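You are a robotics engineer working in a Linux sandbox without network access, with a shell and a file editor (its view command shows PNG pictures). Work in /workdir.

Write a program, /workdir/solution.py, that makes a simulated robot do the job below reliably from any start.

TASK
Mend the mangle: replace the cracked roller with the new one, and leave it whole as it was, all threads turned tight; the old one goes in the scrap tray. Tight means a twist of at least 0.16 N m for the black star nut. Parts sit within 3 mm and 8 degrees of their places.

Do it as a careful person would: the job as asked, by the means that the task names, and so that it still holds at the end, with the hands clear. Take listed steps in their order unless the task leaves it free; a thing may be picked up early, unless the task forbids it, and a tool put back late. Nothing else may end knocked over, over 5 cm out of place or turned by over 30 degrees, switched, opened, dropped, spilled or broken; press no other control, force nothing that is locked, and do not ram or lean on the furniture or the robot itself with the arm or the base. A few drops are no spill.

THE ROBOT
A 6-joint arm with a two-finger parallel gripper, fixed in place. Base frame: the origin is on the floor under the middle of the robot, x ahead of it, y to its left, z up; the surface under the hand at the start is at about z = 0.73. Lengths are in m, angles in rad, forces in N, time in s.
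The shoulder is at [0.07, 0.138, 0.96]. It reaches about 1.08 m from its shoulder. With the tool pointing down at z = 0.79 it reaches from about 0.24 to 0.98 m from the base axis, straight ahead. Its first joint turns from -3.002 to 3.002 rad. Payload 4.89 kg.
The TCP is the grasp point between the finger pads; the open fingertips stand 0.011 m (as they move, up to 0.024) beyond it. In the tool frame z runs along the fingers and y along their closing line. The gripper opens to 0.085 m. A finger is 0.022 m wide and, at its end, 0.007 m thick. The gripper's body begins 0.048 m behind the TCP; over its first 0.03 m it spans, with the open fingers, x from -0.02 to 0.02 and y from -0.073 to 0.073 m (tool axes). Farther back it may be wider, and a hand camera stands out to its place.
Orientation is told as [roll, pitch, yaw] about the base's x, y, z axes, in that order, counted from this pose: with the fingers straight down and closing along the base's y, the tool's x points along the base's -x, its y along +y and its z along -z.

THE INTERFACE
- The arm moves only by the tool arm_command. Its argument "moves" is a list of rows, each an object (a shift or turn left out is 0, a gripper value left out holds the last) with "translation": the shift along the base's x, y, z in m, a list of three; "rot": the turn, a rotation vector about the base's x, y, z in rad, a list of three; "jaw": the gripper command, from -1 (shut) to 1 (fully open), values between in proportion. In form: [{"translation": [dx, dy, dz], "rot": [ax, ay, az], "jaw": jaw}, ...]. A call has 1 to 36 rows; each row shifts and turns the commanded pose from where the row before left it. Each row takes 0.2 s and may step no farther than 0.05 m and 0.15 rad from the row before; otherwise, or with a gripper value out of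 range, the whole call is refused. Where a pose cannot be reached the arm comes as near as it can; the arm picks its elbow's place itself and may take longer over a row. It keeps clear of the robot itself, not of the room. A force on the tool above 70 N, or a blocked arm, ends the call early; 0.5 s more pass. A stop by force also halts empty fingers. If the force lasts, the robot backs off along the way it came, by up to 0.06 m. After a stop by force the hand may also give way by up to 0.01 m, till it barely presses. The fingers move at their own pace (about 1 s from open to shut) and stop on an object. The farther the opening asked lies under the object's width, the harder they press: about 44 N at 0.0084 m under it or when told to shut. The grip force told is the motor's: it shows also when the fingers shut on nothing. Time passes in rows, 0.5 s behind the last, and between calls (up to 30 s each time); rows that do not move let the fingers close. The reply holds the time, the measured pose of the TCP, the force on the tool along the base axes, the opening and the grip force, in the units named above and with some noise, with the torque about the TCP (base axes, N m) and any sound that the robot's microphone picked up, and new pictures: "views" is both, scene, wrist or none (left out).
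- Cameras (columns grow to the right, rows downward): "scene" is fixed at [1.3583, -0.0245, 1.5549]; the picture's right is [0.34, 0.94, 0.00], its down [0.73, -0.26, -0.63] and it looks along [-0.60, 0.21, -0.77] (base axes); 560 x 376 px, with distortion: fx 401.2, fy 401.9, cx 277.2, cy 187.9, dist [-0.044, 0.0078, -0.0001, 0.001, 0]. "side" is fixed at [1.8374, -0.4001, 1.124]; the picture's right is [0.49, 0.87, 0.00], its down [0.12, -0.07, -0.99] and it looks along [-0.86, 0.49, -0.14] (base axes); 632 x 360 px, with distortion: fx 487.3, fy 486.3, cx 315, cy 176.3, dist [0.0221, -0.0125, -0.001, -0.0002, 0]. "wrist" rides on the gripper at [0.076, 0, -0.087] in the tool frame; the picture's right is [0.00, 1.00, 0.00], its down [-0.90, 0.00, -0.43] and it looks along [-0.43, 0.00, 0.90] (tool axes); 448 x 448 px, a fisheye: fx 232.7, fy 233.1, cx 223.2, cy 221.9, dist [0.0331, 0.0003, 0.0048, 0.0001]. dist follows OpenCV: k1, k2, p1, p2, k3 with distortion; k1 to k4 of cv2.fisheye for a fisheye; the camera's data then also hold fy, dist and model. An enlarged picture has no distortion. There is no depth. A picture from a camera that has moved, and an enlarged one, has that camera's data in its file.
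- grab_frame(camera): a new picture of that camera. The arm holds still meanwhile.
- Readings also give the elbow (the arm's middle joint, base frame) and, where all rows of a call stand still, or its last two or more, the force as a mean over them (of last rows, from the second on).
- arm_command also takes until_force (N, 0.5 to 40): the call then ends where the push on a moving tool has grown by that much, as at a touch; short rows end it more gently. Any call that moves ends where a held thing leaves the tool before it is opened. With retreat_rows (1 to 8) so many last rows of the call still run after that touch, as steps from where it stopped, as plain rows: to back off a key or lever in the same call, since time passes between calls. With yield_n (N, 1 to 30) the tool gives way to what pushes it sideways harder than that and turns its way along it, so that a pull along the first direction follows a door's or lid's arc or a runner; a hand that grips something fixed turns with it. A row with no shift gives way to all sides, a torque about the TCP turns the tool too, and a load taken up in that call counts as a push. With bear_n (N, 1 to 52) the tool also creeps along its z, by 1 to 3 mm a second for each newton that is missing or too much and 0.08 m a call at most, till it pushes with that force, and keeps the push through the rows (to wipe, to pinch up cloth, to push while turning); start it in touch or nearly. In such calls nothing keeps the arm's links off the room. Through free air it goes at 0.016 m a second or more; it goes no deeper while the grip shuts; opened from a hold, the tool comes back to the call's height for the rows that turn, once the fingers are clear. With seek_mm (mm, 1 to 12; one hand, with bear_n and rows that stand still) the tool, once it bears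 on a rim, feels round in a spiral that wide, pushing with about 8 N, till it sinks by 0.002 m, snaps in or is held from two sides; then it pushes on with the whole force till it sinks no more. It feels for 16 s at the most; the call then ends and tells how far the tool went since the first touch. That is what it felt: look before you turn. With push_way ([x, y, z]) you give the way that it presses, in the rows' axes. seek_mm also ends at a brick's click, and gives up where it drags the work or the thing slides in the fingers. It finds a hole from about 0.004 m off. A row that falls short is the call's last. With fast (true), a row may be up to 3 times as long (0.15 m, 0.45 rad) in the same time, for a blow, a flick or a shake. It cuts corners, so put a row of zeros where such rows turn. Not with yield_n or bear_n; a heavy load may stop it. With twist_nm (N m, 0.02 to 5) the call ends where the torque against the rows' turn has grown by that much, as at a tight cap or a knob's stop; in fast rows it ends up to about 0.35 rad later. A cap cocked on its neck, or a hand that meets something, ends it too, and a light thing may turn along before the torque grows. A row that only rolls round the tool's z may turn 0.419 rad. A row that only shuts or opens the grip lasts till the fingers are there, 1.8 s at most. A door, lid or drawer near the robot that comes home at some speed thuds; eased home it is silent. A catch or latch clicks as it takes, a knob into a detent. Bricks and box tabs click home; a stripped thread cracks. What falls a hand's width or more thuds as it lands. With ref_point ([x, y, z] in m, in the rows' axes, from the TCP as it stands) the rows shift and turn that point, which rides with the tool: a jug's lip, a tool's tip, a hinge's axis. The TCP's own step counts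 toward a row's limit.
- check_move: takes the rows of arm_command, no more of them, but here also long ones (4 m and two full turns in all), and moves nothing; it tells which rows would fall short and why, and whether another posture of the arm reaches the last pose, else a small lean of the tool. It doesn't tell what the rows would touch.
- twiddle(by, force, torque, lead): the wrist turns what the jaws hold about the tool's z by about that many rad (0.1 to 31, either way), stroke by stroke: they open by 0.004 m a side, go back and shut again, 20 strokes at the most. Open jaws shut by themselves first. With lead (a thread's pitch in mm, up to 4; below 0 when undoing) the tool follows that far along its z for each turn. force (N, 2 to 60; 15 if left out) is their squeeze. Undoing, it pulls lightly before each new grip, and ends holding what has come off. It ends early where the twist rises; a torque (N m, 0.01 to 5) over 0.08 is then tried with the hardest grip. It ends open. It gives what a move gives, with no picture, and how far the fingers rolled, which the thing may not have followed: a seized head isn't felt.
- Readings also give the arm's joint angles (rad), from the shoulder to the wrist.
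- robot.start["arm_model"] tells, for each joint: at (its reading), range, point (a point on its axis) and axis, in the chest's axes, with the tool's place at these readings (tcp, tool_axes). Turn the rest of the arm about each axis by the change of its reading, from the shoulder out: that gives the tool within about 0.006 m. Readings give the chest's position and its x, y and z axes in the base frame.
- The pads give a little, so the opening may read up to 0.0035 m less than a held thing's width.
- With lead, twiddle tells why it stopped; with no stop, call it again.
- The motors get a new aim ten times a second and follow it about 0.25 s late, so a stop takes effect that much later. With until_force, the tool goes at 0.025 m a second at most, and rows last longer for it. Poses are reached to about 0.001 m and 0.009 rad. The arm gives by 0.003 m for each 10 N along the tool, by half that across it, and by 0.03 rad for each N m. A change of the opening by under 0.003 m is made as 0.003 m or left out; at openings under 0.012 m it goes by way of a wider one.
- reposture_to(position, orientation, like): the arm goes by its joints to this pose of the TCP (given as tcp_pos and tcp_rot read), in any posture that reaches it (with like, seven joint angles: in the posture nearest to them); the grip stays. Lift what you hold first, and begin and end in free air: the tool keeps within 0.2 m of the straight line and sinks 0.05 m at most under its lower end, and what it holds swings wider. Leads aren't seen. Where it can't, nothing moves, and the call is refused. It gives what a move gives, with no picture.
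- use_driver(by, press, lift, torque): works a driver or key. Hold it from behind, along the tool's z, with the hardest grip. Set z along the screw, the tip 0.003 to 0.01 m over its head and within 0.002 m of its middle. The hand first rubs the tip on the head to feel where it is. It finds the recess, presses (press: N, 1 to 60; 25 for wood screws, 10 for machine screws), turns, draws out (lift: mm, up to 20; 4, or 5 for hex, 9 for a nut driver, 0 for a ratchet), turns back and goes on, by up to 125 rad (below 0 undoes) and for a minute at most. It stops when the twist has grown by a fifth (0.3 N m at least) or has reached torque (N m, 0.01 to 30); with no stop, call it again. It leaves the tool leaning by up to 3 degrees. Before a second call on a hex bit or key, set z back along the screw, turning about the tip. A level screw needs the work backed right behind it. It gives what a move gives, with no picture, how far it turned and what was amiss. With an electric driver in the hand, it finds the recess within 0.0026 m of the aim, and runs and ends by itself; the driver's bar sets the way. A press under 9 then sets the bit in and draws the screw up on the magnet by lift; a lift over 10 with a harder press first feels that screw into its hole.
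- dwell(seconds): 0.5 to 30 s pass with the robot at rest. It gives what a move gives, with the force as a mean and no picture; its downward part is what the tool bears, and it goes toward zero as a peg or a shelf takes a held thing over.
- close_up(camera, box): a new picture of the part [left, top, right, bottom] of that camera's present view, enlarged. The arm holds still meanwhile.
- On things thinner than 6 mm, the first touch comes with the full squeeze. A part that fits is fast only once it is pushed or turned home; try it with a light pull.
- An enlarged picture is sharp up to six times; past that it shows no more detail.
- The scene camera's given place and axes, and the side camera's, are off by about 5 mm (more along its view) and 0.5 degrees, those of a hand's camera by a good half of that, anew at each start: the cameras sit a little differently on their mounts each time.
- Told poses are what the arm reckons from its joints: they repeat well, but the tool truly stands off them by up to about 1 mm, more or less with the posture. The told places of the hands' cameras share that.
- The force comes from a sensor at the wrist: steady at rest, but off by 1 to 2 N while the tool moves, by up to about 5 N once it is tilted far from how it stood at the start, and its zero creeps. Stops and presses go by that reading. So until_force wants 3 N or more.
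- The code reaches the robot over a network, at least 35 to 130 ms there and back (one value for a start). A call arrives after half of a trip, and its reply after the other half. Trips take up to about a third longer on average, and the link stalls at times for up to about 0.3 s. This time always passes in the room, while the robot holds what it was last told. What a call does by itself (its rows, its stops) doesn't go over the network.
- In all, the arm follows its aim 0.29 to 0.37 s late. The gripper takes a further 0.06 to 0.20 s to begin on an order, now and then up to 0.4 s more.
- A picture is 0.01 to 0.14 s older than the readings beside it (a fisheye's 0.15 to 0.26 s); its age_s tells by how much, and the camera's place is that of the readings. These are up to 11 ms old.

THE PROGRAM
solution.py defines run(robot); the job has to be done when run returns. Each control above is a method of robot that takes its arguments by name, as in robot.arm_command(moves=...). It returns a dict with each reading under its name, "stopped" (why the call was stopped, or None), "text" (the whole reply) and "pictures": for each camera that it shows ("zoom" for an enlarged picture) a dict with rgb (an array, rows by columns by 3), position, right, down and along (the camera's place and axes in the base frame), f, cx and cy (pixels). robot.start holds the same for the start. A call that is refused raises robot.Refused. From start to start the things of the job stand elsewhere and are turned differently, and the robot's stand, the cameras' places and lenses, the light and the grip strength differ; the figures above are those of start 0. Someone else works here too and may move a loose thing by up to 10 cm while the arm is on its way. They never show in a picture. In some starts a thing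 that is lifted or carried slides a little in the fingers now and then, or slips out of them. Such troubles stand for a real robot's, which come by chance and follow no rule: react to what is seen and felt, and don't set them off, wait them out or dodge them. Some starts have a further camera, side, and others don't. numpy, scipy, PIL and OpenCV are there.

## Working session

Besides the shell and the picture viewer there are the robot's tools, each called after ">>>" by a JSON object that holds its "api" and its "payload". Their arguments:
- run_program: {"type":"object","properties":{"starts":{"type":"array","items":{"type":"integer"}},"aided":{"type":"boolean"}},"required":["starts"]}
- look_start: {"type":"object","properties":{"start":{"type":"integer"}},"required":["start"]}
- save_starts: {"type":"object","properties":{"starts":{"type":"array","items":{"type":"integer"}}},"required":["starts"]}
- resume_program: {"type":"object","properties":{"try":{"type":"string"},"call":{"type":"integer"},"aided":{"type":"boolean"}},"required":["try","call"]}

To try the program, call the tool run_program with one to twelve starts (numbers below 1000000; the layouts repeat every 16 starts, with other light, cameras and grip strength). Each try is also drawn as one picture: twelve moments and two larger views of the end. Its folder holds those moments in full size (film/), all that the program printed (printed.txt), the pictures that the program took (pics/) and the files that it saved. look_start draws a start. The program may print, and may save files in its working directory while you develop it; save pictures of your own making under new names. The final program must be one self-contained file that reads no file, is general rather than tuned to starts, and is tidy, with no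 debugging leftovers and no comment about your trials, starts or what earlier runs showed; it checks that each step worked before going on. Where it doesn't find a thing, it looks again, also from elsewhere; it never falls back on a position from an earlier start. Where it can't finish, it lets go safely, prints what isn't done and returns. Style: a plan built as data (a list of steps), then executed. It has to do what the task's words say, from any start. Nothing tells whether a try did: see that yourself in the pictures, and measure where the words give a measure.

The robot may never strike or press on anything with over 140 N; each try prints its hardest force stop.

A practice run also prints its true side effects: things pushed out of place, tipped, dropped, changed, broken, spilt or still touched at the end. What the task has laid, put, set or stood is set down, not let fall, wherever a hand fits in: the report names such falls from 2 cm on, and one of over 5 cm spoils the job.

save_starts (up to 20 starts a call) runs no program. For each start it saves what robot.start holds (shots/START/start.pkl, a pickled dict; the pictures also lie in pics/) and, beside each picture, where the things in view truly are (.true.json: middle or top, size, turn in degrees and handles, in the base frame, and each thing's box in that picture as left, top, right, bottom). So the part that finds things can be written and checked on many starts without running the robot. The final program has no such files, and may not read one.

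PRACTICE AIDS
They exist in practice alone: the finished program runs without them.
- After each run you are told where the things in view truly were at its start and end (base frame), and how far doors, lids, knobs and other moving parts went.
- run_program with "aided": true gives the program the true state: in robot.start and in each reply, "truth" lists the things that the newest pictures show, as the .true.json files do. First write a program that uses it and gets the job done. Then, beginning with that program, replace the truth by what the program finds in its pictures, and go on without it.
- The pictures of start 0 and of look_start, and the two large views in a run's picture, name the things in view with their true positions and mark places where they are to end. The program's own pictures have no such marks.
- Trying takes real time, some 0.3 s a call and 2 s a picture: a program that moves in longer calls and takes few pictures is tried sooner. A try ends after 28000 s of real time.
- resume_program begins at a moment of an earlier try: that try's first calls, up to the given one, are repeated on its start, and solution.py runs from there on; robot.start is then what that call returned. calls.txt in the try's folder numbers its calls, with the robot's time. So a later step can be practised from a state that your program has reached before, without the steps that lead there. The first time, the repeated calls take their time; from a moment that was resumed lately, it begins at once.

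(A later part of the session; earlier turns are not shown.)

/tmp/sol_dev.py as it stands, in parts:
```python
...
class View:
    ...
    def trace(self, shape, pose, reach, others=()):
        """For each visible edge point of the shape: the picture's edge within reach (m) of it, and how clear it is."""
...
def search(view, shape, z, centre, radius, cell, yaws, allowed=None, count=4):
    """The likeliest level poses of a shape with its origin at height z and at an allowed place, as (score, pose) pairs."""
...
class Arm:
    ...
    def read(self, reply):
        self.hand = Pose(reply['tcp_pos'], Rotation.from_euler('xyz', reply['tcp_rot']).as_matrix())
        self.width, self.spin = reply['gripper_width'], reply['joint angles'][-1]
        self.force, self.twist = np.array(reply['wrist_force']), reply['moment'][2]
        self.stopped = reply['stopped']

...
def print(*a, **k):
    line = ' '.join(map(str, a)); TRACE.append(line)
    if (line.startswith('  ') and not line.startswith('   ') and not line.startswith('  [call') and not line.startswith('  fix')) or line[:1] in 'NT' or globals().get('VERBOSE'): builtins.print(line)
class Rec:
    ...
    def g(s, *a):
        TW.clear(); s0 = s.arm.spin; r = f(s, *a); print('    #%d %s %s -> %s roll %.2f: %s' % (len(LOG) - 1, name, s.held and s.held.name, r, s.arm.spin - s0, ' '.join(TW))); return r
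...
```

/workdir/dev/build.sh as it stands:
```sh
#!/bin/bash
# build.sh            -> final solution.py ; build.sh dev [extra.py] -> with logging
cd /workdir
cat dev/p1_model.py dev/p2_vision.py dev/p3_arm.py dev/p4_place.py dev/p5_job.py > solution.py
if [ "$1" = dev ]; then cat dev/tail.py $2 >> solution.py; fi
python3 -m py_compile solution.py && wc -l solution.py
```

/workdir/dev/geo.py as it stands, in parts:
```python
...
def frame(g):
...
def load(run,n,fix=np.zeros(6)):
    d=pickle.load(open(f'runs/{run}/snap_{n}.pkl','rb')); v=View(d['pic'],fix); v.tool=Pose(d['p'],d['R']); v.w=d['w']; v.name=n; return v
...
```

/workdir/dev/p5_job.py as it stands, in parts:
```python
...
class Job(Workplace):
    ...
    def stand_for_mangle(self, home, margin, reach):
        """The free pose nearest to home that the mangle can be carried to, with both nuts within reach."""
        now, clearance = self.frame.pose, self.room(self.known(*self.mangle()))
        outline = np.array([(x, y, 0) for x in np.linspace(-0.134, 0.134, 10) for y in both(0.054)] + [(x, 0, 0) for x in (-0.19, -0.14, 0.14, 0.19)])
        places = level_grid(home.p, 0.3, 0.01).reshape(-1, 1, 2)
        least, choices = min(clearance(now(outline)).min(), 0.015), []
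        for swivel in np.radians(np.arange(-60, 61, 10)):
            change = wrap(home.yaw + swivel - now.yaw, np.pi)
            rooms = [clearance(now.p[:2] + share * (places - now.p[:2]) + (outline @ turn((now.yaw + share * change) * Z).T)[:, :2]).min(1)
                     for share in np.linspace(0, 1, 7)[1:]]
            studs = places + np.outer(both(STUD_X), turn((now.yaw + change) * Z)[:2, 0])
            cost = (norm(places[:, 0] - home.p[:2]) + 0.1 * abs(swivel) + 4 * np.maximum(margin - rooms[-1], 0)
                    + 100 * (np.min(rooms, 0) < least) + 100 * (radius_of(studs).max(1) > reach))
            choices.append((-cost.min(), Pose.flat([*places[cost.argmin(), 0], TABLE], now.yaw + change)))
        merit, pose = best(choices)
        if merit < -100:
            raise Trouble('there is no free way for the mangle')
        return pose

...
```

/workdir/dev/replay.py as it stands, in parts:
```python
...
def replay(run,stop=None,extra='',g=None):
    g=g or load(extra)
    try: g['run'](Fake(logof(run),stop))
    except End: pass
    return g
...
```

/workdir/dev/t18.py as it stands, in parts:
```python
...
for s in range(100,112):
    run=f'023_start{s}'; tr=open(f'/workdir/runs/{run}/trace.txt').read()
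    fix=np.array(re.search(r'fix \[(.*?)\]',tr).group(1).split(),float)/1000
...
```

>>> {"api": "run_program", "payload": {"starts": [112,113,114,115,117,118,119,121,125,127,128,131], "aided": true}}

```text
start 112: the program ran to its end; ended at 1356 s after 941 calls; force stops 0; side effects: none; picture: runs/025_start112/film.png
truly, at the start (base frame, m): mangle middle [0.951, 0.149, 0.795], turned 20.0 degrees; new roller middle [0.885, 0.344, 0.757], turned 6.0 degrees; pressure block middle [0.84, 0.11, 0.813], turned 20.0 degrees; pressure block middle [1.019, 0.173, 0.812], turned 20.0 degrees; wooden spring bar middle [0.93, 0.142, 0.832], turned 20.0 degrees; black star nut middle [0.817, 0.101, 0.846], turned 20.0 degrees; black star nut middle [1.043, 0.181, 0.846], turned 20.0 degrees; cracked roller middle [0.93, 0.141, 0.79], turned 20.0 degrees; scrap tray top [0.557, 0.166, 0.734], turned 3.0 degrees
truly, at the end (base frame, m): mangle middle [0.95, 0.147, 0.795], turned 20.0 degrees; new roller middle [0.928, 0.139, 0.79], turned 20.0 degrees; pressure block middle [0.839, 0.107, 0.812], turned 20.0 degrees; pressure block middle [1.018, 0.172, 0.812], turned 20.0 degrees; wooden spring bar middle [0.928, 0.139, 0.831], turned 20.0 degrees; black star nut middle [0.816, 0.099, 0.845], turned 64.0 degrees; black star nut middle [1.042, 0.18, 0.845], turned 178.0 degrees; cracked roller middle [0.556, 0.167, 0.749], turned 3.0 degrees; scrap tray top [0.557, 0.166, 0.734], turned 3.0 degrees; roller cradle middle [0.885, 0.344, 0.739], turned 6.0 degrees; scrap tray middle [0.557, 0.166, 0.745], turned 3.0 degrees; airer winch crank middle [0.68, 0.499, 1.155], turned to 0.0 degrees (shut 0.0, open 1440.0)
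truly, parts that move: airer winch crank turns from 0 (shut) to 1440 (open) degrees: 0 at the start, 0 to 0 on the way, 0 at the end
  settle #310 moved [  0.1  -0.1 -13. ] F [-1.9  2.5 -0.5]
The mangle is mended.
  END mangle moved [-1. -2.] yaw 0; new [0, 0, 60] t6; blo [-95, 0, 82] t0; blo [95, 0, 82] t0; bar [0, 0, 101] t0; nut [-119, 1, 115] t0; nut [121, 0, 115] t0; cra [-340, 154, 19] t0
  [end call 941, t 1355, real 4933]

start 113: the program ran to its end; ended at 929 s after 507 calls; force stops 0; side effects: none; picture: runs/025_start113/film.png
truly, at the start (base frame, m): mangle middle [0.441, -0.433, 0.795], turned -173.0 degrees; new roller middle [0.659, -0.51, 0.757], turned -136.0 degrees; pressure block middle [0.558, -0.418, 0.813], turned -173.0 degrees; pressure block middle [0.369, -0.442, 0.812], turned -173.0 degrees; wooden spring bar middle [0.463, -0.431, 0.832], turned -173.0 degrees; black star nut middle [0.582, -0.415, 0.846], turned -173.0 degrees; black star nut middle [0.344, -0.445, 0.846], turned -173.0 degrees; cracked roller middle [0.463, -0.43, 0.79], turned -173.0 degrees; scrap tray top [0.8, -0.183, 0.734], turned -142.0 degrees
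truly, at the end (base frame, m): mangle middle [0.441, -0.432, 0.795], turned -173.0 degrees; new roller middle [0.463, -0.429, 0.79], turned -173.0 degrees; pressure block middle [0.557, -0.417, 0.812], turned -173.0 degrees; pressure block middle [0.37, -0.442, 0.812], turned -173.0 degrees; wooden spring bar middle [0.463, -0.429, 0.831], turned -172.0 degrees; black star nut middle [0.582, -0.415, 0.845], turned -60.0 degrees; black star nut middle [0.344, -0.445, 0.845], turned 17.0 degrees; cracked roller middle [0.799, -0.183, 0.749], turned -142.0 degrees; scrap tray top [0.8, -0.183, 0.734], turned -142.0 degrees; roller cradle middle [0.658, -0.51, 0.739], turned -136.0 degrees
truly, parts that move: airer winch crank turns from 0 (shut) to 1440 (open) degrees: 0 at the start, 0 to 0 on the way, 0 at the end
The mangle is mended.
  END mangle moved [0. 1.] yaw 0; new [1, 0, 60] t6; blo [-94, -1, 82] t0; blo [95, 1, 82] t0; bar [1, 0, 101] t0; nut [-119, 0, 115] t0; nut [121, 1, 115] t0; cra [-363, -204, 19] t0
  [end call 507, t 929, real 3485]

start 114: the program ran to its end; ended at 924 s after 516 calls; force stops 0; side effects: none; picture: runs/025_start114/film.png
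truly, at the start (base frame, m): mangle middle [0.758, 0.091, 0.795], turned -54.0 degrees; new roller middle [0.812, 0.298, 0.757], turned -65.0 degrees; pressure block middle [0.69, 0.187, 0.813], turned -54.0 degrees; pressure block middle [0.8, 0.032, 0.812], turned -54.0 degrees; wooden spring bar middle [0.746, 0.11, 0.832], turned -54.0 degrees; black star nut middle [0.676, 0.207, 0.846], turned -54.0 degrees; black star nut middle [0.815, 0.012, 0.846], turned -54.0 degrees; cracked roller middle [0.745, 0.109, 0.79], turned -54.0 degrees; scrap tray top [0.459, 0.462, 0.734], turned -27.0 degrees
truly, at the end (base frame, m): mangle middle [0.758, 0.091, 0.795], turned -55.0 degrees; new roller middle [0.746, 0.11, 0.79], turned -55.0 degrees; pressure block middle [0.69, 0.187, 0.812], turned -55.0 degrees; pressure block middle [0.801, 0.031, 0.812], turned -55.0 degrees; wooden spring bar middle [0.745, 0.109, 0.831], turned -54.0 degrees; black star nut middle [0.676, 0.207, 0.845], turned 38.0 degrees; black star nut middle [0.815, 0.012, 0.845], turned -165.0 degrees; cracked roller middle [0.46, 0.461, 0.749], turned -27.0 degrees; scrap tray top [0.459, 0.462, 0.734], turned -27.0 degrees; roller cradle middle [0.812, 0.298, 0.739], turned -65.0 degrees
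truly, parts that move: airer winch crank turns from 0 (shut) to 1440 (open) degrees: 0 at the start, 0 to 0 on the way, 0 at the end
  settle #378 moved [ -1.   -0.1 -12.9] F [0.2 0.1 0.3]
The mangle is mended.
  END mangle moved [0. 0.] yaw -1; new [1, 1, 60] t6; blo [-95, -1, 82] t0; blo [97, 1, 82] t0; bar [1, 0, 101] t0; nut [-119, -1, 115] t0; nut [120, 1, 115] t0; cra [-451, -32, 19] t0
  [end call 516, t 924, real 3439]

start 115: the program ran to its end; ended at 968 s after 515 calls; force stops 0; side effects: none; picture: runs/025_start115/film.png
truly, at the start (base frame, m): mangle middle [0.966, 0.053, 0.795], turned 10.0 degrees; new roller middle [0.913, 0.235, 0.757], turned -10.0 degrees; pressure block middle [0.85, 0.033, 0.813], turned 10.0 degrees; pressure block middle [1.038, 0.065, 0.812], turned 10.0 degrees; wooden spring bar middle [0.944, 0.05, 0.832], turned 10.0 degrees; black star nut middle [0.826, 0.029, 0.846], turned 10.0 degrees; black star nut middle [1.062, 0.07, 0.846], turned 10.0 degrees; cracked roller middle [0.944, 0.049, 0.79], turned 10.0 degrees; scrap tray top [0.565, 0.095, 0.734], turned 4.0 degrees; scrap tray middle [0.565, 0.095, 0.745], turned 4.0 degrees; airer winch crank middle [0.68, 0.399, 1.155], turned to 0.0 degrees (shut 0.0, open 1440.0)
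truly, at the end (base frame, m): mangle middle [0.961, 0.052, 0.795], turned 10.0 degrees; new roller middle [0.939, 0.049, 0.79], turned 10.0 degrees; pressure block middle [0.845, 0.032, 0.812], turned 10.0 degrees; pressure block middle [1.033, 0.064, 0.812], turned 10.0 degrees; wooden spring bar middle [0.938, 0.048, 0.831], turned 10.0 degrees; black star nut middle [0.82, 0.028, 0.845], turned 160.0 degrees; black star nut middle [1.057, 0.068, 0.845], turned 0.0 degrees; cracked roller middle [0.565, 0.096, 0.749], turned 4.0 degrees; scrap tray top [0.565, 0.095, 0.734], turned 4.0 degrees; roller cradle middle [0.913, 0.235, 0.739], turned -10.0 degrees; scrap tray middle [0.565, 0.095, 0.745], turned 4.0 degrees; airer winch crank middle [0.68, 0.399, 1.155], turned to 0.0 degrees (shut 0.0, open 1440.0); mangle leaflet middle [0.882, 0.444, 0.863], turned -1.0 degrees
truly, parts that move: airer winch crank turns from 0 (shut) to 1440 (open) degrees: 0 at the start, 0 to 0 on the way, 0 at the end
The mangle is mended.
  END mangle moved [-5. -1.] yaw 0; new [1, 1, 60] t4; blo [-95, 0, 82] t0; blo [96, -1, 82] t0; bar [0, 0, 101] t0; nut [-120, 1, 115] t0; nut [120, -1, 115] t0; cra [-359, 112, 19] t0
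  [end call 515, t 968, real 3606]

start 117: the program ran to its end; ended at 864 s after 487 calls; force stops 0; side effects: none; picture: runs/025_start117/film.png
truly, at the start (base frame, m): mangle middle [0.787, 0.152, 0.795], turned 0.0 degrees; new roller middle [0.882, 0.385, 0.757], turned -31.0 degrees; pressure block middle [0.669, 0.151, 0.813], turned 0.0 degrees; pressure block middle [0.859, 0.152, 0.812], turned 0.0 degrees; wooden spring bar middle [0.764, 0.152, 0.832], turned 0.0 degrees; black star nut middle [0.644, 0.151, 0.846], turned 0.0 degrees; black star nut middle [0.884, 0.152, 0.846], turned 0.0 degrees; cracked roller middle [0.764, 0.151, 0.79], turned 0.0 degrees; scrap tray top [0.511, 0.52, 0.734], turned -57.0 degrees
truly, at the end (base frame, m): mangle middle [0.787, 0.152, 0.795], turned 0.0 degrees; new roller middle [0.765, 0.151, 0.79], turned 0.0 degrees; pressure block middle [0.669, 0.151, 0.812], turned 0.0 degrees; pressure block middle [0.859, 0.152, 0.812], turned 0.0 degrees; wooden spring bar middle [0.764, 0.152, 0.831], turned 1.0 degrees; black star nut middle [0.644, 0.151, 0.845], turned -90.0 degrees; black star nut middle [0.884, 0.152, 0.845], turned 146.0 degrees; cracked roller middle [0.512, 0.52, 0.749], turned 123.0 degrees; scrap tray top [0.511, 0.52, 0.734], turned -57.0 degrees; roller cradle middle [0.882, 0.385, 0.739], turned -31.0 degrees
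truly, parts that move: airer winch crank turns from 0 (shut) to 1440 (open) degrees: 0 at the start, 0 to 0 on the way, 0 at the end
  settle #376 moved [ -0.6   0.2 -13. ] F [-0.3 -0.3  1.2]
The mangle is mended.
  END mangle moved [0. 0.] yaw 0; new [1, -1, 60] t13; blo [-95, -1, 82] t0; blo [95, 0, 82] t0; bar [0, 0, 101] t0; nut [-120, -1, 115] t0; nut [120, 0, 115] t0; cra [-252, 368, 19] t0
  [end call 487, t 864, real 3286]

start 118: the program ran to its end; ended at 977 s after 496 calls; force stops 0; side effects: none; picture: runs/025_start118/film.png
truly, at the start (base frame, m): mangle middle [0.498, 0.638, 0.795], turned 32.0 degrees; new roller middle [0.472, 0.83, 0.757], turned 3.0 degrees; pressure block middle [0.399, 0.575, 0.813], turned 32.0 degrees; pressure block middle [0.56, 0.676, 0.812], turned 32.0 degrees; wooden spring bar middle [0.479, 0.627, 0.832], turned 32.0 degrees; black star nut middle [0.378, 0.562, 0.846], turned 32.0 degrees; black star nut middle [0.581, 0.69, 0.846], turned 32.0 degrees; cracked roller middle [0.479, 0.625, 0.79], turned 32.0 degrees; scrap tray top [0.138, 0.714, 0.734], turned -20.0 degrees; scrap tray middle [0.138, 0.714, 0.745], turned -20.0 degrees
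truly, at the end (base frame, m): mangle middle [0.498, 0.638, 0.795], turned 32.0 degrees; new roller middle [0.479, 0.627, 0.79], turned 32.0 degrees; pressure block middle [0.399, 0.576, 0.812], turned 32.0 degrees; pressure block middle [0.56, 0.677, 0.812], turned 32.0 degrees; wooden spring bar middle [0.479, 0.626, 0.831], turned 32.0 degrees; black star nut middle [0.378, 0.562, 0.845], turned -57.0 degrees; black star nut middle [0.581, 0.69, 0.845], turned 147.0 degrees; cracked roller middle [0.138, 0.713, 0.749], turned 160.0 degrees; scrap tray top [0.138, 0.714, 0.734], turned -20.0 degrees; roller cradle middle [0.472, 0.83, 0.739], turned 3.0 degrees; scrap tray middle [0.138, 0.714, 0.745], turned -20.0 degrees
truly, parts that move: airer winch crank turns from 0 (shut) to 1440 (open) degrees: 0 at the start, 0 to 0 on the way, 0 at the end
  settle #257 moved [ 0.8 -0.5 -5.3] F [-0.9  0.4  1.7]
  settle #377 moved [ -0.5  -0.2 -12.8] F [-0.5  1.7  1.6]
The mangle is mended.
  END mangle moved [0. 0.] yaw 0; new [1, 1, 60] t6; blo [-94, 0, 82] t0; blo [96, 0, 82] t0; bar [1, 0, 101] t0; nut [-119, -1, 115] t0; nut [121, 0, 115] t0; cra [-243, 254, 19] t0
  [end call 496, t 976, real 3605]

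start 119: the program ran to its end; ended at 867 s after 465 calls; force stops 0; side effects: none; picture: runs/025_start119/film.png
truly, at the start (base frame, m): mangle middle [0.387, -0.575, 0.795], turned -141.0 degrees; new roller middle [0.603, -0.668, 0.757], turned -138.0 degrees; pressure block middle [0.479, -0.501, 0.813], turned -141.0 degrees; pressure block middle [0.331, -0.62, 0.812], turned -141.0 degrees; wooden spring bar middle [0.405, -0.561, 0.832], turned -141.0 degrees; black star nut middle [0.498, -0.485, 0.846], turned -141.0 degrees; black star nut middle [0.311, -0.636, 0.846], turned -141.0 degrees; cracked roller middle [0.404, -0.56, 0.79], turned -141.0 degrees; scrap tray top [0.73, -0.307, 0.734], turned -130.0 degrees; scrap tray middle [0.73, -0.307, 0.745], turned -130.0 degrees
truly, at the end (base frame, m): mangle middle [0.387, -0.575, 0.795], turned -141.0 degrees; new roller middle [0.406, -0.56, 0.79], turned -141.0 degrees; pressure block middle [0.479, -0.501, 0.813], turned -142.0 degrees; pressure block middle [0.33, -0.62, 0.812], turned -141.0 degrees; wooden spring bar middle [0.405, -0.56, 0.832], turned -141.0 degrees; black star nut middle [0.498, -0.485, 0.846], turned 61.0 degrees; black star nut middle [0.311, -0.635, 0.845], turned 43.0 degrees; cracked roller middle [0.731, -0.308, 0.749], turned -130.0 degrees; scrap tray top [0.73, -0.307, 0.734], turned -130.0 degrees; roller cradle middle [0.603, -0.668, 0.739], turned -138.0 degrees
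truly, parts that move: airer winch crank turns from 0 (shut) to 1440 (open) degrees: 0 at the start, 0 to 0 on the way, 0 at the end
  settle #377 moved [ -0.7   0.7 -13.1] F [ 1.2 -1.1  0.9]
The mangle is mended.
  END mangle moved [0. 0.] yaw 0; new [-1, 0, 60] t4; blo [-95, 0, 83] t1; blo [96, -1, 82] t0; bar [0, 0, 102] t0; nut [-120, 0, 116] t0; nut [120, -1, 115] t0; cra [-412, 9, 19] t0
  [end call 465, t 866, real 3113]

start 121: the program ran to its end; ended at 938 s after 491 calls; force stops 0; side effects: none; picture: runs/025_start121/film.png
truly, at the start (base frame, m): mangle middle [0.931, -0.038, 0.795], turned 15.0 degrees; new roller middle [0.95, 0.178, 0.757], turned 24.0 degrees; pressure block middle [0.817, -0.069, 0.813], turned 15.0 degrees; pressure block middle [1.001, -0.019, 0.812], turned 15.0 degrees; wooden spring bar middle [0.909, -0.043, 0.832], turned 15.0 degrees; black star nut middle [0.793, -0.076, 0.846], turned 15.0 degrees; black star nut middle [1.025, -0.012, 0.846], turned 15.0 degrees; cracked roller middle [0.909, -0.044, 0.79], turned 15.0 degrees; scrap tray top [0.594, 0.006, 0.734], turned 19.0 degrees; airer winch crank middle [0.73, 0.349, 1.155], turned to 0.0 degrees (shut 0.0, open 1440.0)
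truly, at the end (base frame, m): mangle middle [0.928, -0.04, 0.795], turned 15.0 degrees; new roller middle [0.908, -0.046, 0.79], turned 15.0 degrees; pressure block middle [0.815, -0.07, 0.812], turned 15.0 degrees; pressure block middle [0.999, -0.02, 0.812], turned 15.0 degrees; wooden spring bar middle [0.906, -0.046, 0.831], turned 15.0 degrees; black star nut middle [0.791, -0.077, 0.845], turned 177.0 degrees; black star nut middle [1.022, -0.014, 0.845], turned -58.0 degrees; cracked roller middle [0.595, 0.006, 0.749], turned 19.0 degrees; scrap tray top [0.594, 0.006, 0.734], turned 19.0 degrees; scrap tray middle [0.594, 0.006, 0.745], turned 19.0 degrees; roller cradle middle [0.95, 0.178, 0.739], turned 24.0 degrees; airer winch crank middle [0.73, 0.349, 1.155], turned to 0.0 degrees (shut 0.0, open 1440.0)
truly, parts that move: airer winch crank turns from 0 (shut) to 1440 (open) degrees: 0 at the start, 0 to 0 on the way, 0 at the end; mailer left front ear turns from 90 (shut) to 0 (open) degrees: -0 at the start, -0 to -0 on the way, -0 at the end; mailer front wall turns from 90 (shut) to 0 (open) degrees: -0 at the start, -0 to -0 on the way, -0 at the end; mailer right front ear turns from 90 (shut) to 0 (open) degrees: -0 at the start, -0 to -0 on the way, -0 at the end
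  settle #311 moved [ -0.7  -0.3 -13.4] F [0.7 0.2 2.3]
The mangle is mended.
  END mangle moved [-3. -2.] yaw 0; new [2, -1, 60] t5; blo [-94, 0, 82] t0; blo [97, 1, 82] t0; bar [0, 0, 101] t0; nut [-119, 0, 115] t0; nut [121, 1, 115] t0; cra [-287, 131, 19] t0
  [end call 491, t 938, real 3389]

start 125: the program ran to its end; ended at 1234 s after 596 calls; force stops 0; side effects: none; picture: runs/025_start125/film.png
truly, at the start (base frame, m): mangle middle [0.72, 0.411, 0.795], turned 1.0 degrees; new roller middle [0.661, 0.692, 0.757], turned 10.0 degrees; pressure block middle [0.602, 0.408, 0.813], turned 1.0 degrees; pressure block middle [0.792, 0.412, 0.812], turned 1.0 degrees; wooden spring bar middle [0.697, 0.411, 0.832], turned 1.0 degrees; black star nut middle [0.577, 0.408, 0.846], turned 1.0 degrees; black star nut middle [0.817, 0.413, 0.846], turned 1.0 degrees; cracked roller middle [0.697, 0.41, 0.79], turned 1.0 degrees; scrap tray top [0.31, 0.526, 0.734], turned -21.0 degrees
truly, at the end (base frame, m): mangle middle [0.72, 0.411, 0.795], turned 1.0 degrees; new roller middle [0.697, 0.411, 0.79], turned 1.0 degrees; pressure block middle [0.603, 0.408, 0.813], turned 1.0 degrees; pressure block middle [0.793, 0.411, 0.812], turned 1.0 degrees; wooden spring bar middle [0.697, 0.41, 0.832], turned 1.0 degrees; black star nut middle [0.577, 0.408, 0.846], turned 112.0 degrees; black star nut middle [0.817, 0.412, 0.845], turned -78.0 degrees; cracked roller middle [0.311, 0.527, 0.749], turned 159.0 degrees; scrap tray top [0.31, 0.526, 0.734], turned -21.0 degrees; roller cradle middle [0.661, 0.692, 0.739], turned 10.0 degrees; scrap tray middle [0.31, 0.526, 0.745], turned -21.0 degrees
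truly, parts that move: airer winch crank turns from 0 (shut) to 1440 (open) degrees: 0 at the start, 0 to 0 on the way, 0 at the end
  the spring bar has slipped out
  the arm was stopped (stopped in row 1: the held thing left the tool; the commanded pose is now the measured one)
  the spring bar has slipped out
  the arm was stopped (stopped in row 3: the held thing left the tool; the commanded pose is now the measured one)
  the second block has slipped out
  settle #387 moved [ -0.2  -0.6 -12.9] F [7.2 9.2 2.2]
The mangle is mended.
  END mangle moved [0. 0.] yaw 0; new [0, 0, 60] t3; blo [-94, -1, 83] t0; blo [96, -1, 82] t0; bar [0, -1, 102] t0; nut [-120, -1, 116] t0; nut [120, -1, 115] t0; cra [-384, 123, 19] t0
  [end call 596, t 1234, real 4055]

start 127: the program ran to its end; ended at 1063 s after 550 calls; force stops 0; side effects: none; picture: runs/025_start127/film.png
truly, at the start (base frame, m): mangle middle [0.452, -0.589, 0.795], turned -86.0 degrees; new roller middle [0.666, -0.452, 0.757], turned -98.0 degrees; pressure block middle [0.444, -0.472, 0.813], turned -86.0 degrees; pressure block middle [0.457, -0.661, 0.812], turned -86.0 degrees; wooden spring bar middle [0.451, -0.566, 0.832], turned -86.0 degrees; black star nut middle [0.442, -0.447, 0.846], turned -86.0 degrees; black star nut middle [0.458, -0.686, 0.846], turned -86.0 degrees; cracked roller middle [0.45, -0.566, 0.79], turned -86.0 degrees; scrap tray top [0.552, -0.102, 0.734], turned -74.0 degrees
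truly, at the end (base frame, m): mangle middle [0.452, -0.589, 0.795], turned -86.0 degrees; new roller middle [0.451, -0.566, 0.79], turned -86.0 degrees; pressure block middle [0.444, -0.472, 0.812], turned -86.0 degrees; pressure block middle [0.456, -0.661, 0.812], turned -86.0 degrees; wooden spring bar middle [0.45, -0.566, 0.831], turned -86.0 degrees; black star nut middle [0.442, -0.447, 0.845], turned -45.0 degrees; black star nut middle [0.459, -0.686, 0.845], turned 162.0 degrees; cracked roller middle [0.552, -0.1, 0.749], turned -74.0 degrees; scrap tray top [0.552, -0.102, 0.734], turned -74.0 degrees; roller cradle middle [0.666, -0.452, 0.739], turned -98.0 degrees
truly, parts that move: airer winch crank turns from 0 (shut) to 1440 (open) degrees: 0 at the start, 0 to 0 on the way, 0 at the end
  the fingers have not got the first nut
  settle #417 moved [ -0.3   1.  -13.3] F [2.3 0.1 0.7]
The mangle is mended.
  END mangle moved [0. 0.] yaw 0; new [0, 1, 60] t6; blo [-94, 0, 82] t0; blo [95, -1, 82] t0; bar [0, 0, 101] t0; nut [-119, 0, 115] t0; nut [120, 0, 115] t0; cra [-458, 134, 19] t0
  [end call 550, t 1063, real 3756]

start 128: the program ran to its end; ended at 1057 s after 545 calls; force stops 0; side effects: none; picture: runs/025_start128/film.png
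truly, at the start (base frame, m): mangle middle [0.951, 0.149, 0.795], turned 20.0 degrees; new roller middle [0.885, 0.344, 0.757], turned 6.0 degrees; pressure block middle [0.84, 0.11, 0.813], turned 20.0 degrees; pressure block middle [1.019, 0.173, 0.812], turned 20.0 degrees; wooden spring bar middle [0.93, 0.142, 0.832], turned 20.0 degrees; black star nut middle [0.817, 0.101, 0.846], turned 20.0 degrees; black star nut middle [1.043, 0.181, 0.846], turned 20.0 degrees; cracked roller middle [0.93, 0.141, 0.79], turned 20.0 degrees; scrap tray top [0.557, 0.166, 0.734], turned 3.0 degrees; scrap tray middle [0.557, 0.166, 0.745], turned 3.0 degrees
truly, at the end (base frame, m): mangle middle [0.951, 0.149, 0.795], turned 20.0 degrees; new roller middle [0.93, 0.141, 0.79], turned 20.0 degrees; pressure block middle [0.84, 0.11, 0.812], turned 20.0 degrees; pressure block middle [1.019, 0.175, 0.812], turned 20.0 degrees; wooden spring bar middle [0.929, 0.142, 0.831], turned 20.0 degrees; black star nut middle [0.817, 0.101, 0.845], turned -136.0 degrees; black star nut middle [1.043, 0.182, 0.845], turned 130.0 degrees; cracked roller middle [0.555, 0.167, 0.749], turned 3.0 degrees; scrap tray top [0.557, 0.166, 0.734], turned 3.0 degrees; roller cradle middle [0.885, 0.344, 0.739], turned 6.0 degrees; scrap tray middle [0.557, 0.166, 0.745], turned 3.0 degrees; airer winch crank middle [0.68, 0.499, 1.155], turned to 0.0 degrees (shut 0.0, open 1440.0)
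truly, parts that move: airer winch crank turns from 0 (shut) to 1440 (open) degrees: 0 at the start, 0 to 0 on the way, 0 at the end
  the arm was stopped (stopped in row 3: the held thing left the tool; the commanded pose is now the measured one)
  the first block has slipped out
  settle #296 moved [-0.7  0.2 -5.1] F [-0.2  0.3  1. ]
  settle #416 moved [ -0.1  -0.2 -12.9] F [ 0.3 -0.3  1.3]
The mangle is mended.
  END mangle moved [0. 0.] yaw 0; new [1, 0, 60] t3; blo [-95, 1, 82] t0; blo [96, 1, 82] t0; bar [0, 1, 101] t0; nut [-119, 1, 115] t0; nut [121, 0, 115] t0; cra [-343, 152, 19] t0
  [end call 545, t 1056, real 3766]

start 131: the program ran to its end; ended at 1438 s after 940 calls; force stops 0; side effects: none; picture: runs/025_start131/film.png
truly, at the start (base frame, m): mangle middle [0.966, 0.053, 0.795], turned 10.0 degrees; new roller middle [0.913, 0.235, 0.757], turned -10.0 degrees; pressure block middle [0.85, 0.033, 0.813], turned 10.0 degrees; pressure block middle [1.038, 0.065, 0.812], turned 10.0 degrees; wooden spring bar middle [0.944, 0.05, 0.832], turned 10.0 degrees; black star nut middle [0.826, 0.029, 0.846], turned 10.0 degrees; black star nut middle [1.062, 0.07, 0.846], turned 10.0 degrees; cracked roller middle [0.944, 0.049, 0.79], turned 10.0 degrees; scrap tray top [0.565, 0.095, 0.734], turned 4.0 degrees; scrap tray middle [0.565, 0.095, 0.745], turned 4.0 degrees
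truly, at the end (base frame, m): mangle middle [0.963, 0.052, 0.795], turned 10.0 degrees; new roller middle [0.94, 0.049, 0.79], turned 10.0 degrees; pressure block middle [0.847, 0.032, 0.812], turned 10.0 degrees; pressure block middle [1.034, 0.064, 0.812], turned 10.0 degrees; wooden spring bar middle [0.941, 0.048, 0.831], turned 10.0 degrees; black star nut middle [0.822, 0.028, 0.845], turned 46.0 degrees; black star nut middle [1.059, 0.069, 0.845], turned -97.0 degrees; cracked roller middle [0.565, 0.096, 0.749], turned 5.0 degrees; scrap tray top [0.565, 0.095, 0.734], turned 4.0 degrees; roller cradle middle [0.913, 0.235, 0.739], turned -10.0 degrees; scrap tray middle [0.565, 0.095, 0.745], turned 4.0 degrees; airer winch crank middle [0.68, 0.399, 1.155], turned to 0.0 degrees (shut 0.0, open 1440.0); mangle leaflet middle [0.882, 0.444, 0.863], turned -1.0 degrees
truly, parts that move: airer winch crank turns from 0 (shut) to 1440 (open) degrees: 0 at the start, 0 to 0 on the way, 0 at the end
The mangle is mended.
  END mangle moved [-3. -1.] yaw 0; new [0, 1, 60] t5; blo [-95, 0, 82] t0; blo [95, -1, 82] t0; bar [1, 0, 101] t0; nut [-120, 1, 115] t0; nut [120, 0, 115] t0; cra [-361, 112, 19] t0
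  [end call 940, t 1438, real 5276]
```

```bash
cd /workdir; for s in 112 131; do echo "== $s"; sed -n '/^screw the first/,$p' runs/025_start$s/trace.txt | grep -E "draw_up|holds|^[a-z]"  | awk '{ if (length($0)>210) print substr($0,1,120) " ... " substr($0,length($0)-85); else print }'; done; grep -B8 -A12 "have not got" runs/025_start127/trace.txt | cut -c1-190
```

```text
== 112
screw the first nut down
    #357 draw_up first nut -> 0.06 roll 0.03: 59
    #360 holds first nut -> True roll -0.01: 24 -16 -28
    #361 draw_up first nut -> 0.06 roll 0.03: 61
set the second nut on its stud
screw the second nut down
    #468 draw_up second nut -> 1.6455000000000004 roll -2.52: 12 12 15 15 14 16 15 15 19 19 20 27 23 26 31 32 28 31 33 34 33 38 36 37 41 37 43 40 45 -1 43 43 48 49 50
    #488 holds second nut -> False roll -0.22: 6 -7 -12 -6 -15 -14 -18 -14 -13 -14 -11 -20 -13 -18 -18 -16 -17 -16 -13 -15
    #520 draw_up second nut -> 0.639 roll 1.35: 17 18 18 21 35 37 36 34 40 36 39 37 46 45 49 45 48 45 48 44 39 40 37 34 30 26 21 15 30 38 43
make sure that both nuts are tight
    #529 draw_up first nut -> 0.06 roll 0.05: 50
    #539 holds first nut -> True roll -0.10: 6 -12 -12 -16 -9 -16 -21 -23 -24 -30
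    #540 draw_up first nut -> 0.06 roll 0.03: 63
    #550 draw_up second nut -> 0.09749999999999999 roll 0.08: 40 50
    #570 holds second nut -> False roll -0.21: 24 -3 -5 -11 -10 -15 -19 -16 -19 -18 -16 -16 -16 -19 -21 -15 -12 -20 -14 -17
    #585 draw_up second nut -> 0.6585 roll 0.63: 18 17 21 26 33 41 37 41 33 34 36 45 48 59
    #594 draw_up first nut -> 0.06 roll 0.03: 63
    #601 holds first nut -> True roll -0.05: 31 6 -16 -16 -23 -27 -30
    #602 draw_up first nut -> 0.06 roll 0.03: 63
    #629 draw_up second nut -> 0.0945 roll 0.78: 42 46 43 49 44 43 41 37 39 37 35 30 24 20 20 34 43 42 47
    #649 holds second nut -> False roll -0.22: 5 -8 -11 -14 -15 -13 -15 -15 -18 -15 -12 -14 -19 -17 -20 -22 -18 -17 -17 -19
    #662 draw_up second nut -> 0.5984999999999999 roll 0.57: 18 21 25 28 30 35 34 34 33 42 46 52
    #671 draw_up first nut -> 0.06 roll 0.04: 55
    #679 holds first nut -> True roll -0.07: 23 1 -15 -15 -16 -16 -24 -28
    #680 draw_up first nut -> 0.06 roll 0.03: 63
    #719 draw_up second nut -> 0.7800000000000002 roll 0.76: 3 2 1 2 2 3 3 2 3 3 3 21 60
    #724 holds second nut -> True roll -0.04: 26 4 -22 -26 -28
    #725 draw_up second nut -> 0.06 roll 0.04: 61
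    #893 draw_up first nut -> 8.917499999999979 roll 0.54: 1 1 2 1 2 2 3 3 1 2 2 2 2 3 2 3 2 2 2 0 1 2 2 2 3 3 3 5 3 2 2 ... 17 15 18 19 19 19 17 20 21 25 19 28 21 25 24 27 27 31 34 33 28 31 35 41 43 38 49 44 54
    #899 holds first nut -> True roll -0.05: 3 -18 -22 -19 -23 -30
    #900 draw_up first nut -> 0.06 roll 0.03: 57
    #909 draw_up second nut -> 0.06 roll 0.04: 53
    #918 holds second nut -> True roll -0.09: 1 -24 -18 -20 -14 -16 -21 -24 -24
    #919 draw_up second nut -> 0.06 roll 0.03: 60
look the mangle over
put the mangle back
withdraw the hand
== 131
screw the first nut down
    #363 draw_up first nut -> 0.4049999999999999 roll 0.37: 3 37 32 28 17 33 49 57
    #383 holds first nut -> False roll -0.22: 24 -18 -4 -4 -5 -4 -3 -3 -3 -5 -4 -4 -5 -5 -3 -3 -3 -4 -3 -3
    #402 draw_up first nut -> 1.0800000000000005 roll 1.06: 1 3 1 2 3 1 2 1 1 2 2 1 1 1 3 3 2 65
set the second nut on its stud
screw the second nut down
    #510 draw_up second nut -> 1.4640000000000006 roll -2.48: 10 14 13 15 14 15 15 17 18 19 21 21 25 28 28 29 31 32 33 23 37 21 37 39 44 41 49 47 38 46 44 -1 49 46 47 51
    #530 holds second nut -> False roll -0.22: 9 -5 -15 -17 -16 -19 -16 -15 -21 -21 -18 -20 -17 -15 -17 -13 -15 -13 -16 -16
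    #548 draw_up second nut -> 0.5864999999999999 roll 0.72: 16 18 25 20 30 37 34 37 39 43 44 47 42 47 44 46 50
make sure that both nuts are tight
    #557 draw_up first nut -> 0.06 roll 0.04: 54
    #566 holds first nut -> True roll -0.08: 24 2 -16 -18 -11 -12 -21 -24 -30
    #567 draw_up first nut -> 0.06 roll 0.03: 64
    #576 draw_up second nut -> 0.06 roll 0.05: 51
    #596 holds second nut -> False roll -0.22: 11 -9 -18 -16 -11 -21 -20 -6 -9 -10 -12 -16 -13 -17 -13 -11 -12 -18 -14 -16
    #617 draw_up second nut -> 0.8430000000000001 roll 0.82: 14 20 21 20 34 34 37 37 38 40 41 43 41 45 48 44 45 44 45 53
    #626 draw_up first nut -> 0.06 roll 0.05: 53
    #636 holds first nut -> True roll -0.10: 8 -13 -19 -14 -17 -14 -17 -23 -26 -35
    #637 draw_up first nut -> 0.06 roll 0.03: 62
    #647 draw_up second nut -> 0.09 roll 0.08: 49 53
    #667 holds second nut -> False roll -0.22: 1 0 -12 -12 -13 -15 -14 -17 -16 -6 -11 -11 -15 -14 -13 -22 -11 -11 -16 -23
    #680 draw_up second nut -> 0.552 roll 0.52: 14 24 28 30 32 35 37 42 47 43 47 51
    #689 draw_up first nut -> 0.06 roll 0.04: 55
    #696 holds first nut -> True roll -0.06: 5 -18 -15 -16 -22 -27 -30
    #697 draw_up first nut -> 0.06 roll 0.03: 69
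    #724 draw_up second nut -> 0.06 roll 0.05: 53
    #728 holds second nut -> True roll -0.02: 25 -15 -26 -28
    #729 draw_up second nut -> 0.06 roll 0.03: 56
    #892 draw_up first nut -> 8.390999999999979 roll -0.01: 3 5 4 4 3 4 4 3 4 4 4 5 3 5 4 4 4 4 3 4 5 4 4 4 5 4 5 4 4 5  ... 26 27 29 21 -2 29 32 31 30 33 31 33 35 35 37 39 40 39 41 42 33 38 47 39 44 38 48 49 51
    #898 holds first nut -> True roll -0.05: 1 -14 -17 -22 -24 -26
    #900 draw_up first nut -> 0.06 roll 0.07: 48 50
    #909 draw_up second nut -> 0.06 roll 0.04: 64
    #915 holds second nut -> True roll -0.04: 20 -13 -14 -24 -27 -30
    #916 draw_up second nut -> 0.06 roll 0.03: 64
look the mangle over
put the mangle back
withdraw the hand
      #293 t589 STOP stopped in row 16: the force on the tool changed by as much as was asked; the commanded po  F[0.9, -0.1, 2.2] z0.8517
    #294 held spring bar 0.74 n1 [ 11.6  -0.  -20.1] y-179.9 l[0.  0.4] moved [-0.  -0.2  0. ] ERR [ 0.4 -0.8 -0.3] yaw 0.4 tilt 0
    #297 spot mangle ok 0.62/0.00 n1 [ 450.2 -566.   730. ] y94.3 l[0. 0.] ERR [-0.2  0.   0. ] yaw 0.3 tilt 0 0.1s
    #297 spot spring bar ok 0.90/0.00 n1 [ 449.9 -566.5  832. ] y94.4 l[-0.2 -0.1] ERR [-0.1 -0.5  0. ] yaw 0.4 tilt 1 0.1s
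set the first nut on its stud
  [call 297, t 594, real 2029]
    #300 spot first nut ok 0.73/0.00 n4 [ 580.3 -686.6  738. ] y96.1 l[-0.3 -0.2] ERR [ 0.3 -0.6  0. ] yaw -0.9 tilt 0 0.1s
    #302 spot first nut ok 0.78/0.00 n4 [ 580.3 -686.5  738. ] y94.8 l[-0.4 -0. ] ERR [ 0.3 -0.5  0. ] yaw -2.2 tilt 0 0.1s
  the fingers have not got the first nut
    #314 spot mangle ok 0.65/0.00 n1 [ 450.3 -566.7  730. ] y94.1 l[0. 0.] ERR [-0.1 -0.7  0. ] yaw 0.1 tilt 0 0.3s
    #314 spot first nut ok 0.81/0.46 n62 [ 574.4 -595.3  738.1] y95.1 l[ 0.5 -0.6] ERR [-0.6 -0.3  0.1] yaw -0.9 tilt 0 21.4s
    #320 spot mangle ok 0.67/0.00 n1 [ 450.4 -566.6  730. ] y94.0 l[0. 0.] ERR [-0.  -0.6  0. ] yaw -0.0 tilt 0 0.4s
    #320 spot first nut ok 0.82/0.39 n62 [ 574.8 -595.   738.4] y95.7 l[ 1.6 -0.1] ERR [-0.2  0.   0.4] yaw -0.3 tilt 0 9.0s
    #323 spot first nut ok 0.74/0.00 n4 [ 574.6 -594.7  738.4] y96.2 l[ 1.6 -0.2] ERR [-0.4  0.3  0.4] yaw 0.2 tilt 0 0.1s
    #325 spot first nut ok 0.84/0.00 n4 [ 574.9 -594.7  738.4] y94.9 l[ 1.4 -0. ] ERR [-0.1  0.3  0.4] yaw -1.1 tilt 0 0.2s
    #329 held first nut 0.71 n4 [  0.7   0.1 -19.2] y-119.9 l[0.  1.5] moved [0.4 0.1 0. ] ERR [-0.2 -0.2  0.4] yaw -1.2 tilt 0
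    #333 held first nut 0.78 n52 [  0.7   0.  -20.2] y-61.1 l[-0.1  1.9] moved [-0.  -0.1 -1. ] ERR [-0.8 -0.2 -0.8] yaw -2.3 tilt 2
    #333 spot mangle ok 0.59/0.00 n1 [ 449.7 -566.4  730. ] y94.6 l[0. 0.] ERR [-0.7 -0.3  0. ] yaw 0.6 tilt 0 0.1s
    #335 held first nut 0.79 n4 [  0.7   0.2 -20.2] y-58.1 l[-0.   2.6] moved [ 0.   0.2 -0. ] ERR [-0.3  0.2 -1.2] yaw 0.6 tilt 2
    #335 spot mangle ok 0.52/0.00 n1 [ 449.9 -566.6  730. ] y94.1 l[0. 0.] ERR [-0.5 -0.5  0. ] yaw 0.1 tilt 0 0.1s
      #337 t695 STOP stopped in row 9: the force on the tool changed by as much as was asked; the commanded pos  F[1.1, 0.0, 0.9] z0.8736
```

```bash
cd /workdir && python3 - <<'EOF'
import pickle,numpy as np
for s in (117,113,118,125,127):
    L=pickle.load(open(f'runs/025_start{s}/log.pkl','rb')); out=[]; last=None
    for k,(n,a,r) in enumerate(L):
        if r.get('pictures'):
            t=[t.get('tilt') for t in r.get('truth') or [] if t['name']=='new roller' and 'centre' in t]
            if t and t[0]!=last: out.append((k,t[0])); last=t[0]
    print(s,out)
EOF
sed -n '/^fit the new roller/,/^fit the first block/p' runs/025_start117/trace.txt | cut -c1-200; grep -n "\[call" runs/025_start117/trace.txt | tail -12 | tr '\n' ' '
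```

```text
117 [(0, 0), (213, 3), (216, 4), (219, 1), (280, 2), (298, 1), (361, 5), (377, 6), (463, 13)]
113 [(0, 0), (207, 1), (257, 0), (277, 1), (378, 2), (482, 6)]
118 [(0, 0), (211, 3), (258, 2), (362, 3), (472, 6)]
125 [(0, 0), (257, 1), (265, 2), (490, 3)]
127 [(0, 0), (211, 1), (220, 3), (225, 4), (274, 5), (525, 6)]
fit the new roller
  [call 199, t 398, real 1481]
    #201 spot new roller ok 0.77/0.00 n1 [882.5 384.7 757. ] y-31.3 l[0.4 0.6] ERR [ 0.5 -0.3  0. ] yaw -0.3 tilt 0 0.1s
    #203 spot new roller ok 0.64/0.00 n1 [882.7 385.  757. ] y-31.3 l[0.3 0.5] ERR [ 0.7  0.  -0. ] yaw -0.3 tilt 0 0.1s
    #207 held new roller 0.70 n1 [  0.7   0.  -13.5] y-0.1 l[0.  0.5] moved [-0.2  0.   0. ] ERR [0.5 0.  0. ] yaw -0.3 tilt 0
    #211 held new roller 0.73 n1 [  0.7  -0.3 -13.5] y-0.3 l[0.  0.9] moved [-0.  -0.3  0. ] ERR [ 0.3 -0.2 -0.1] yaw -0.3 tilt 0
    #211 spot mangle ok 0.55/0.00 n1 [764.3 151.8 730. ] y0.4 l[ 0. -0.] ERR [ 0.3 -0.2  0. ] yaw 0.4 tilt 0 0.1s
    #213 held new roller 0.53 n11 [  0.7  -0.8 -13.5] y-1.0 l[0.  3.3] moved [-0.  -0.5 -0. ] ERR [ 0.8 -1.2 -3.4] yaw -1.5 tilt 3
    #213 spot mangle ok 0.64/0.00 n1 [764.7 151.6 730. ] y0.1 l[ 0. -0.] ERR [ 0.7 -0.4  0. ] yaw 0.1 tilt 0 0.2s
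      #215 t428 STOP stopped in row 15: the force on the tool changed by as much as was asked; the commanded po  F[-0.1, -0.4, -2.1] z0.8038
    #216 held new roller 0.56 n12 [  0.7  -1.  -13.5] y-1.3 l[0.  3.7] moved [-0.  -0.2 -0. ] ERR [ 0.8 -1.5 -3.4] yaw -1.5 tilt 4
    #219 spot mangle ok 0.56/0.00 n1 [764.6 151.6 730. ] y0.0 l[ 0. -0.] ERR [ 0.6 -0.4  0. ] yaw 0.0 tilt 0 0.2s
    #219 spot new roller ok 0.71/0.00 n1 [764.9 150.8 790. ] y0.1 l[-0.  -0.1] ERR [-0.1 -0.2  0. ] yaw 0.1 tilt 1 0.3s
fit the first block
104:  [call 199, t 398, real 1481] 117:  [call 219, t 432, real 1589] 130:  [call 240, t 460, real 1691] 143:  [call 260, t 487, real 1791] 156:  [call 280, t 515, real 1891] 169:  [call 301, t 544, real 1992] 186:  [call 359, t 660, real 2418] 202:  [call 380, t 690, real 2513] 219:  [call 461, t 827, real 3140] 226:  [call 479, t 846, real 3241] 234:  [call 485, t 860, real 3277] 236:  [call 485, t 860, real 3277] 
```

```bash
cd /workdir && python3 - <<'EOF'
import pickle,numpy as np
for s in range(16):
    st=pickle.load(open(f'shots/{s}/start.pkl','rb'))
    am=st['arm_model']
    j=am['joints'] if isinstance(am,dict) and 'joints' in am else am
    print(s,st['chest position'],st['tcp_pos'],st['tcp_rot'], str(j)[:110])
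EOF
dev/build.sh; python3 -m pyflakes solution.py 2>&1 | head; awk '{ if (length($0)>140) n++ } END { print n, "lines >140" }' solution.py; grep -n -i -E "start [0-9]|trial|debug|truth|earlier run|todo" solution.py
```

```text
0 [0.0, -0.0, 0.9599] [0.5521, 0.097, 1.0538] [0.0, 0.0, 0.0] {'at': [-0.07662, 0.00436, 0.0, 1.79559, 1.79926, 1.57097, -0.07592], 'range': [[-2.96706, 2.96706], [-1.65806
1 [-0.0, -0.0001, 0.96] [0.1077, -0.5503, 1.1196] [-0.002, 0.0, 0.0] {'at': [-1.72962, 0.10367, 0.0, 1.5214, 1.62647, 1.57027, -1.72927], 'range': [[-2.96706, 2.96706], [-1.65806,
2 [0.0001, 0.0001, 0.9599] [0.4277, -0.0789, 1.0662] [0.0, 0.0, 0.0] {'at': [-0.57544, -0.32812, 0.0, 2.0375, 1.70972, 1.57062, -0.57544], 'range': [[-2.96706, 2.96706], [-1.65806
3 [0.0, 0.0001, 0.9599] [0.4079, 0.2696, 1.1432] [0.0, 0.002, 0.002] {'at': [0.34924, -0.17139, 0.0, 1.72543, 1.55247, 1.56957, 0.34697], 'range': [[-2.96706, 2.96706], [-1.65806,
4 [0.0001, -0.0001, 0.9601] [0.2702, 0.3745, 1.1268] [0.0, 0.0, -0.003] {'at': [0.74124, -0.19879, 0.0, 1.78984, 1.59104, 1.56975, 0.74421], 'range': [[-2.96706, 2.96706], [-1.65806,
5 [-0.0001, 0.0001, 0.9602] [0.3223, 0.3068, 1.1084] [0.0, -0.002, 0.002] {'at': [0.52569, -0.26459, 0.0, 1.88565, 1.62193, 1.57184, 0.5243], 'range': [[-2.96706, 2.96706], [-1.65806, 
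6 [-0.0, -0.0001, 0.96] [0.5239, 0.276, 1.1212] [0.0, -0.002, 0.0] {'at': [0.28623, 0.07313, 0.0, 1.55073, 1.62508, 1.57115, 0.28554], 'range': [[-2.96706, 2.96706], [-1.65806, 
7 [0.0, -0.0001, 0.9601] [0.1674, -0.4912, 1.0741] [0.0, 0.0, 0.0] {'at': [-1.62525, -0.00244, 0.0, 1.75039, 1.7476, 1.57062, -1.6249], 'range': [[-2.96706, 2.96706], [-1.65806,
8 [-0.0, 0.0, 0.9599] [0.4044, 0.3289, 1.1356] [0.0, 0.0, 0.0] {'at': [0.47717, -0.08168, 0.0, 1.66801, 1.58546, 1.5708, 0.47752], 'range': [[-2.96706, 2.96706], [-1.65806, 
9 [0.0, 0.0001, 0.9601] [0.4259, 0.3643, 1.1375] [-0.002, 0.0, 0.0] {'at': [0.52081, 0.01641, 0.0, 1.56783, 1.58336, 1.57132, 0.52081], 'range': [[-2.96706, 2.96706], [-1.65806, 
10 [-0.0001, 0.0001, 0.9601] [0.3664, -0.4269, 1.0906] [0.0, 0.0, 0.0] {'at': [-1.20602, 0.04625, 0.0, 1.65719, 1.70344, 1.5708, -1.20585], 'range': [[-2.96706, 2.96706], [-1.65806,
11 [-0.0002, -0.0001, 0.9599] [0.4278, 0.2451, 1.1147] [0.0, 0.0, 0.0] {'at': [0.28013, -0.16563, 0.0, 1.79333, 1.62769, 1.5708, 0.27995], 'range': [[-2.96706, 2.96706], [-1.65806, 
12 [0.0, -0.0001, 0.9601] [0.3923, -0.1811, 1.1061] [0.0, 0.0, 0.0] {'at': [-0.86149, -0.32987, 0.0, 1.93557, 1.60483, 1.5708, -0.86219], 'range': [[-2.96706, 2.96706], [-1.65806
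13 [-0.0001, 0.0, 0.96] [0.3409, 0.4405, 1.0916] [0.0, 0.0, 0.002] {'at': [0.74368, 0.03822, 0.0, 1.66295, 1.70152, 1.5708, 0.74264], 'range': [[-2.96706, 2.96706], [-1.65806, 1
14 [-0.0001, -0.0, 0.96] [0.3974, -0.2363, 1.1436] [0.0, 0.0, 0.0] {'at': [-0.9423, -0.24365, 0.0, 1.78093, 1.53798, 1.57045, -0.94178], 'range': [[-2.96706, 2.96706], [-1.65806
15 [0.0001, -0.0, 0.9601] [0.188, -0.42, 1.0897] [-0.002, 0.0, 0.0] {'at': [-1.58493, -0.1686, 0.0, 1.8607, 1.69349, 1.5708, -1.58546], 'range': [[-2.96706, 2.96706], [-1.65806, 
1707 solution.py
python3.13: No module named pyflakes
8 lines >140
```

```bash
cd /workdir/dev && mkdir -p states && cat > t21.py <<'EOF'
from replay import *
import builtins, re, io, contextlib
for run in sys.argv[1:]:
    tr=open(f'/workdir/runs/{run}/trace.txt').read(); k=int(re.search(r'within reach\n  \[call (\d+)',tr).group(1))
    with contextlib.redirect_stdout(io.StringIO()): g=replay(run,k)
    j=g['JOB']; P=lambda p:(p.p,p.R)
    pickle.dump(dict(grid=j.grid,table=j.table,frame=P(j.frame.pose),new=P(j.new.pose),tray=P(j.tray.pose),back=j.arm.back),open('states/%d.pkl'%(int(run.split('start')[1])%16),'wb')); print(run,k)
EOF
(python3 t21.py 023_start{100..107} > /tmp/a.txt 2>&1 &  python3 t21.py 023_start{108..111} 025_start{112..115} > /tmp/b.txt 2>&1; wait); cat /tmp/a.txt /tmp/b.txt; ls states
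```

```text
023_start100 17
023_start101 17
023_start102 17
023_start103 17
023_start104 17
023_start105 17
023_start106 17
023_start107 17
023_start108 17
023_start109 17
023_start110 17
023_start111 17
025_start112 17
025_start113 17
025_start114 17
025_start115 17
0.pkl
1.pkl
10.pkl
11.pkl
12.pkl
13.pkl
14.pkl
15.pkl
2.pkl
3.pkl
4.pkl
5.pkl
6.pkl
7.pkl
8.pkl
9.pkl
```

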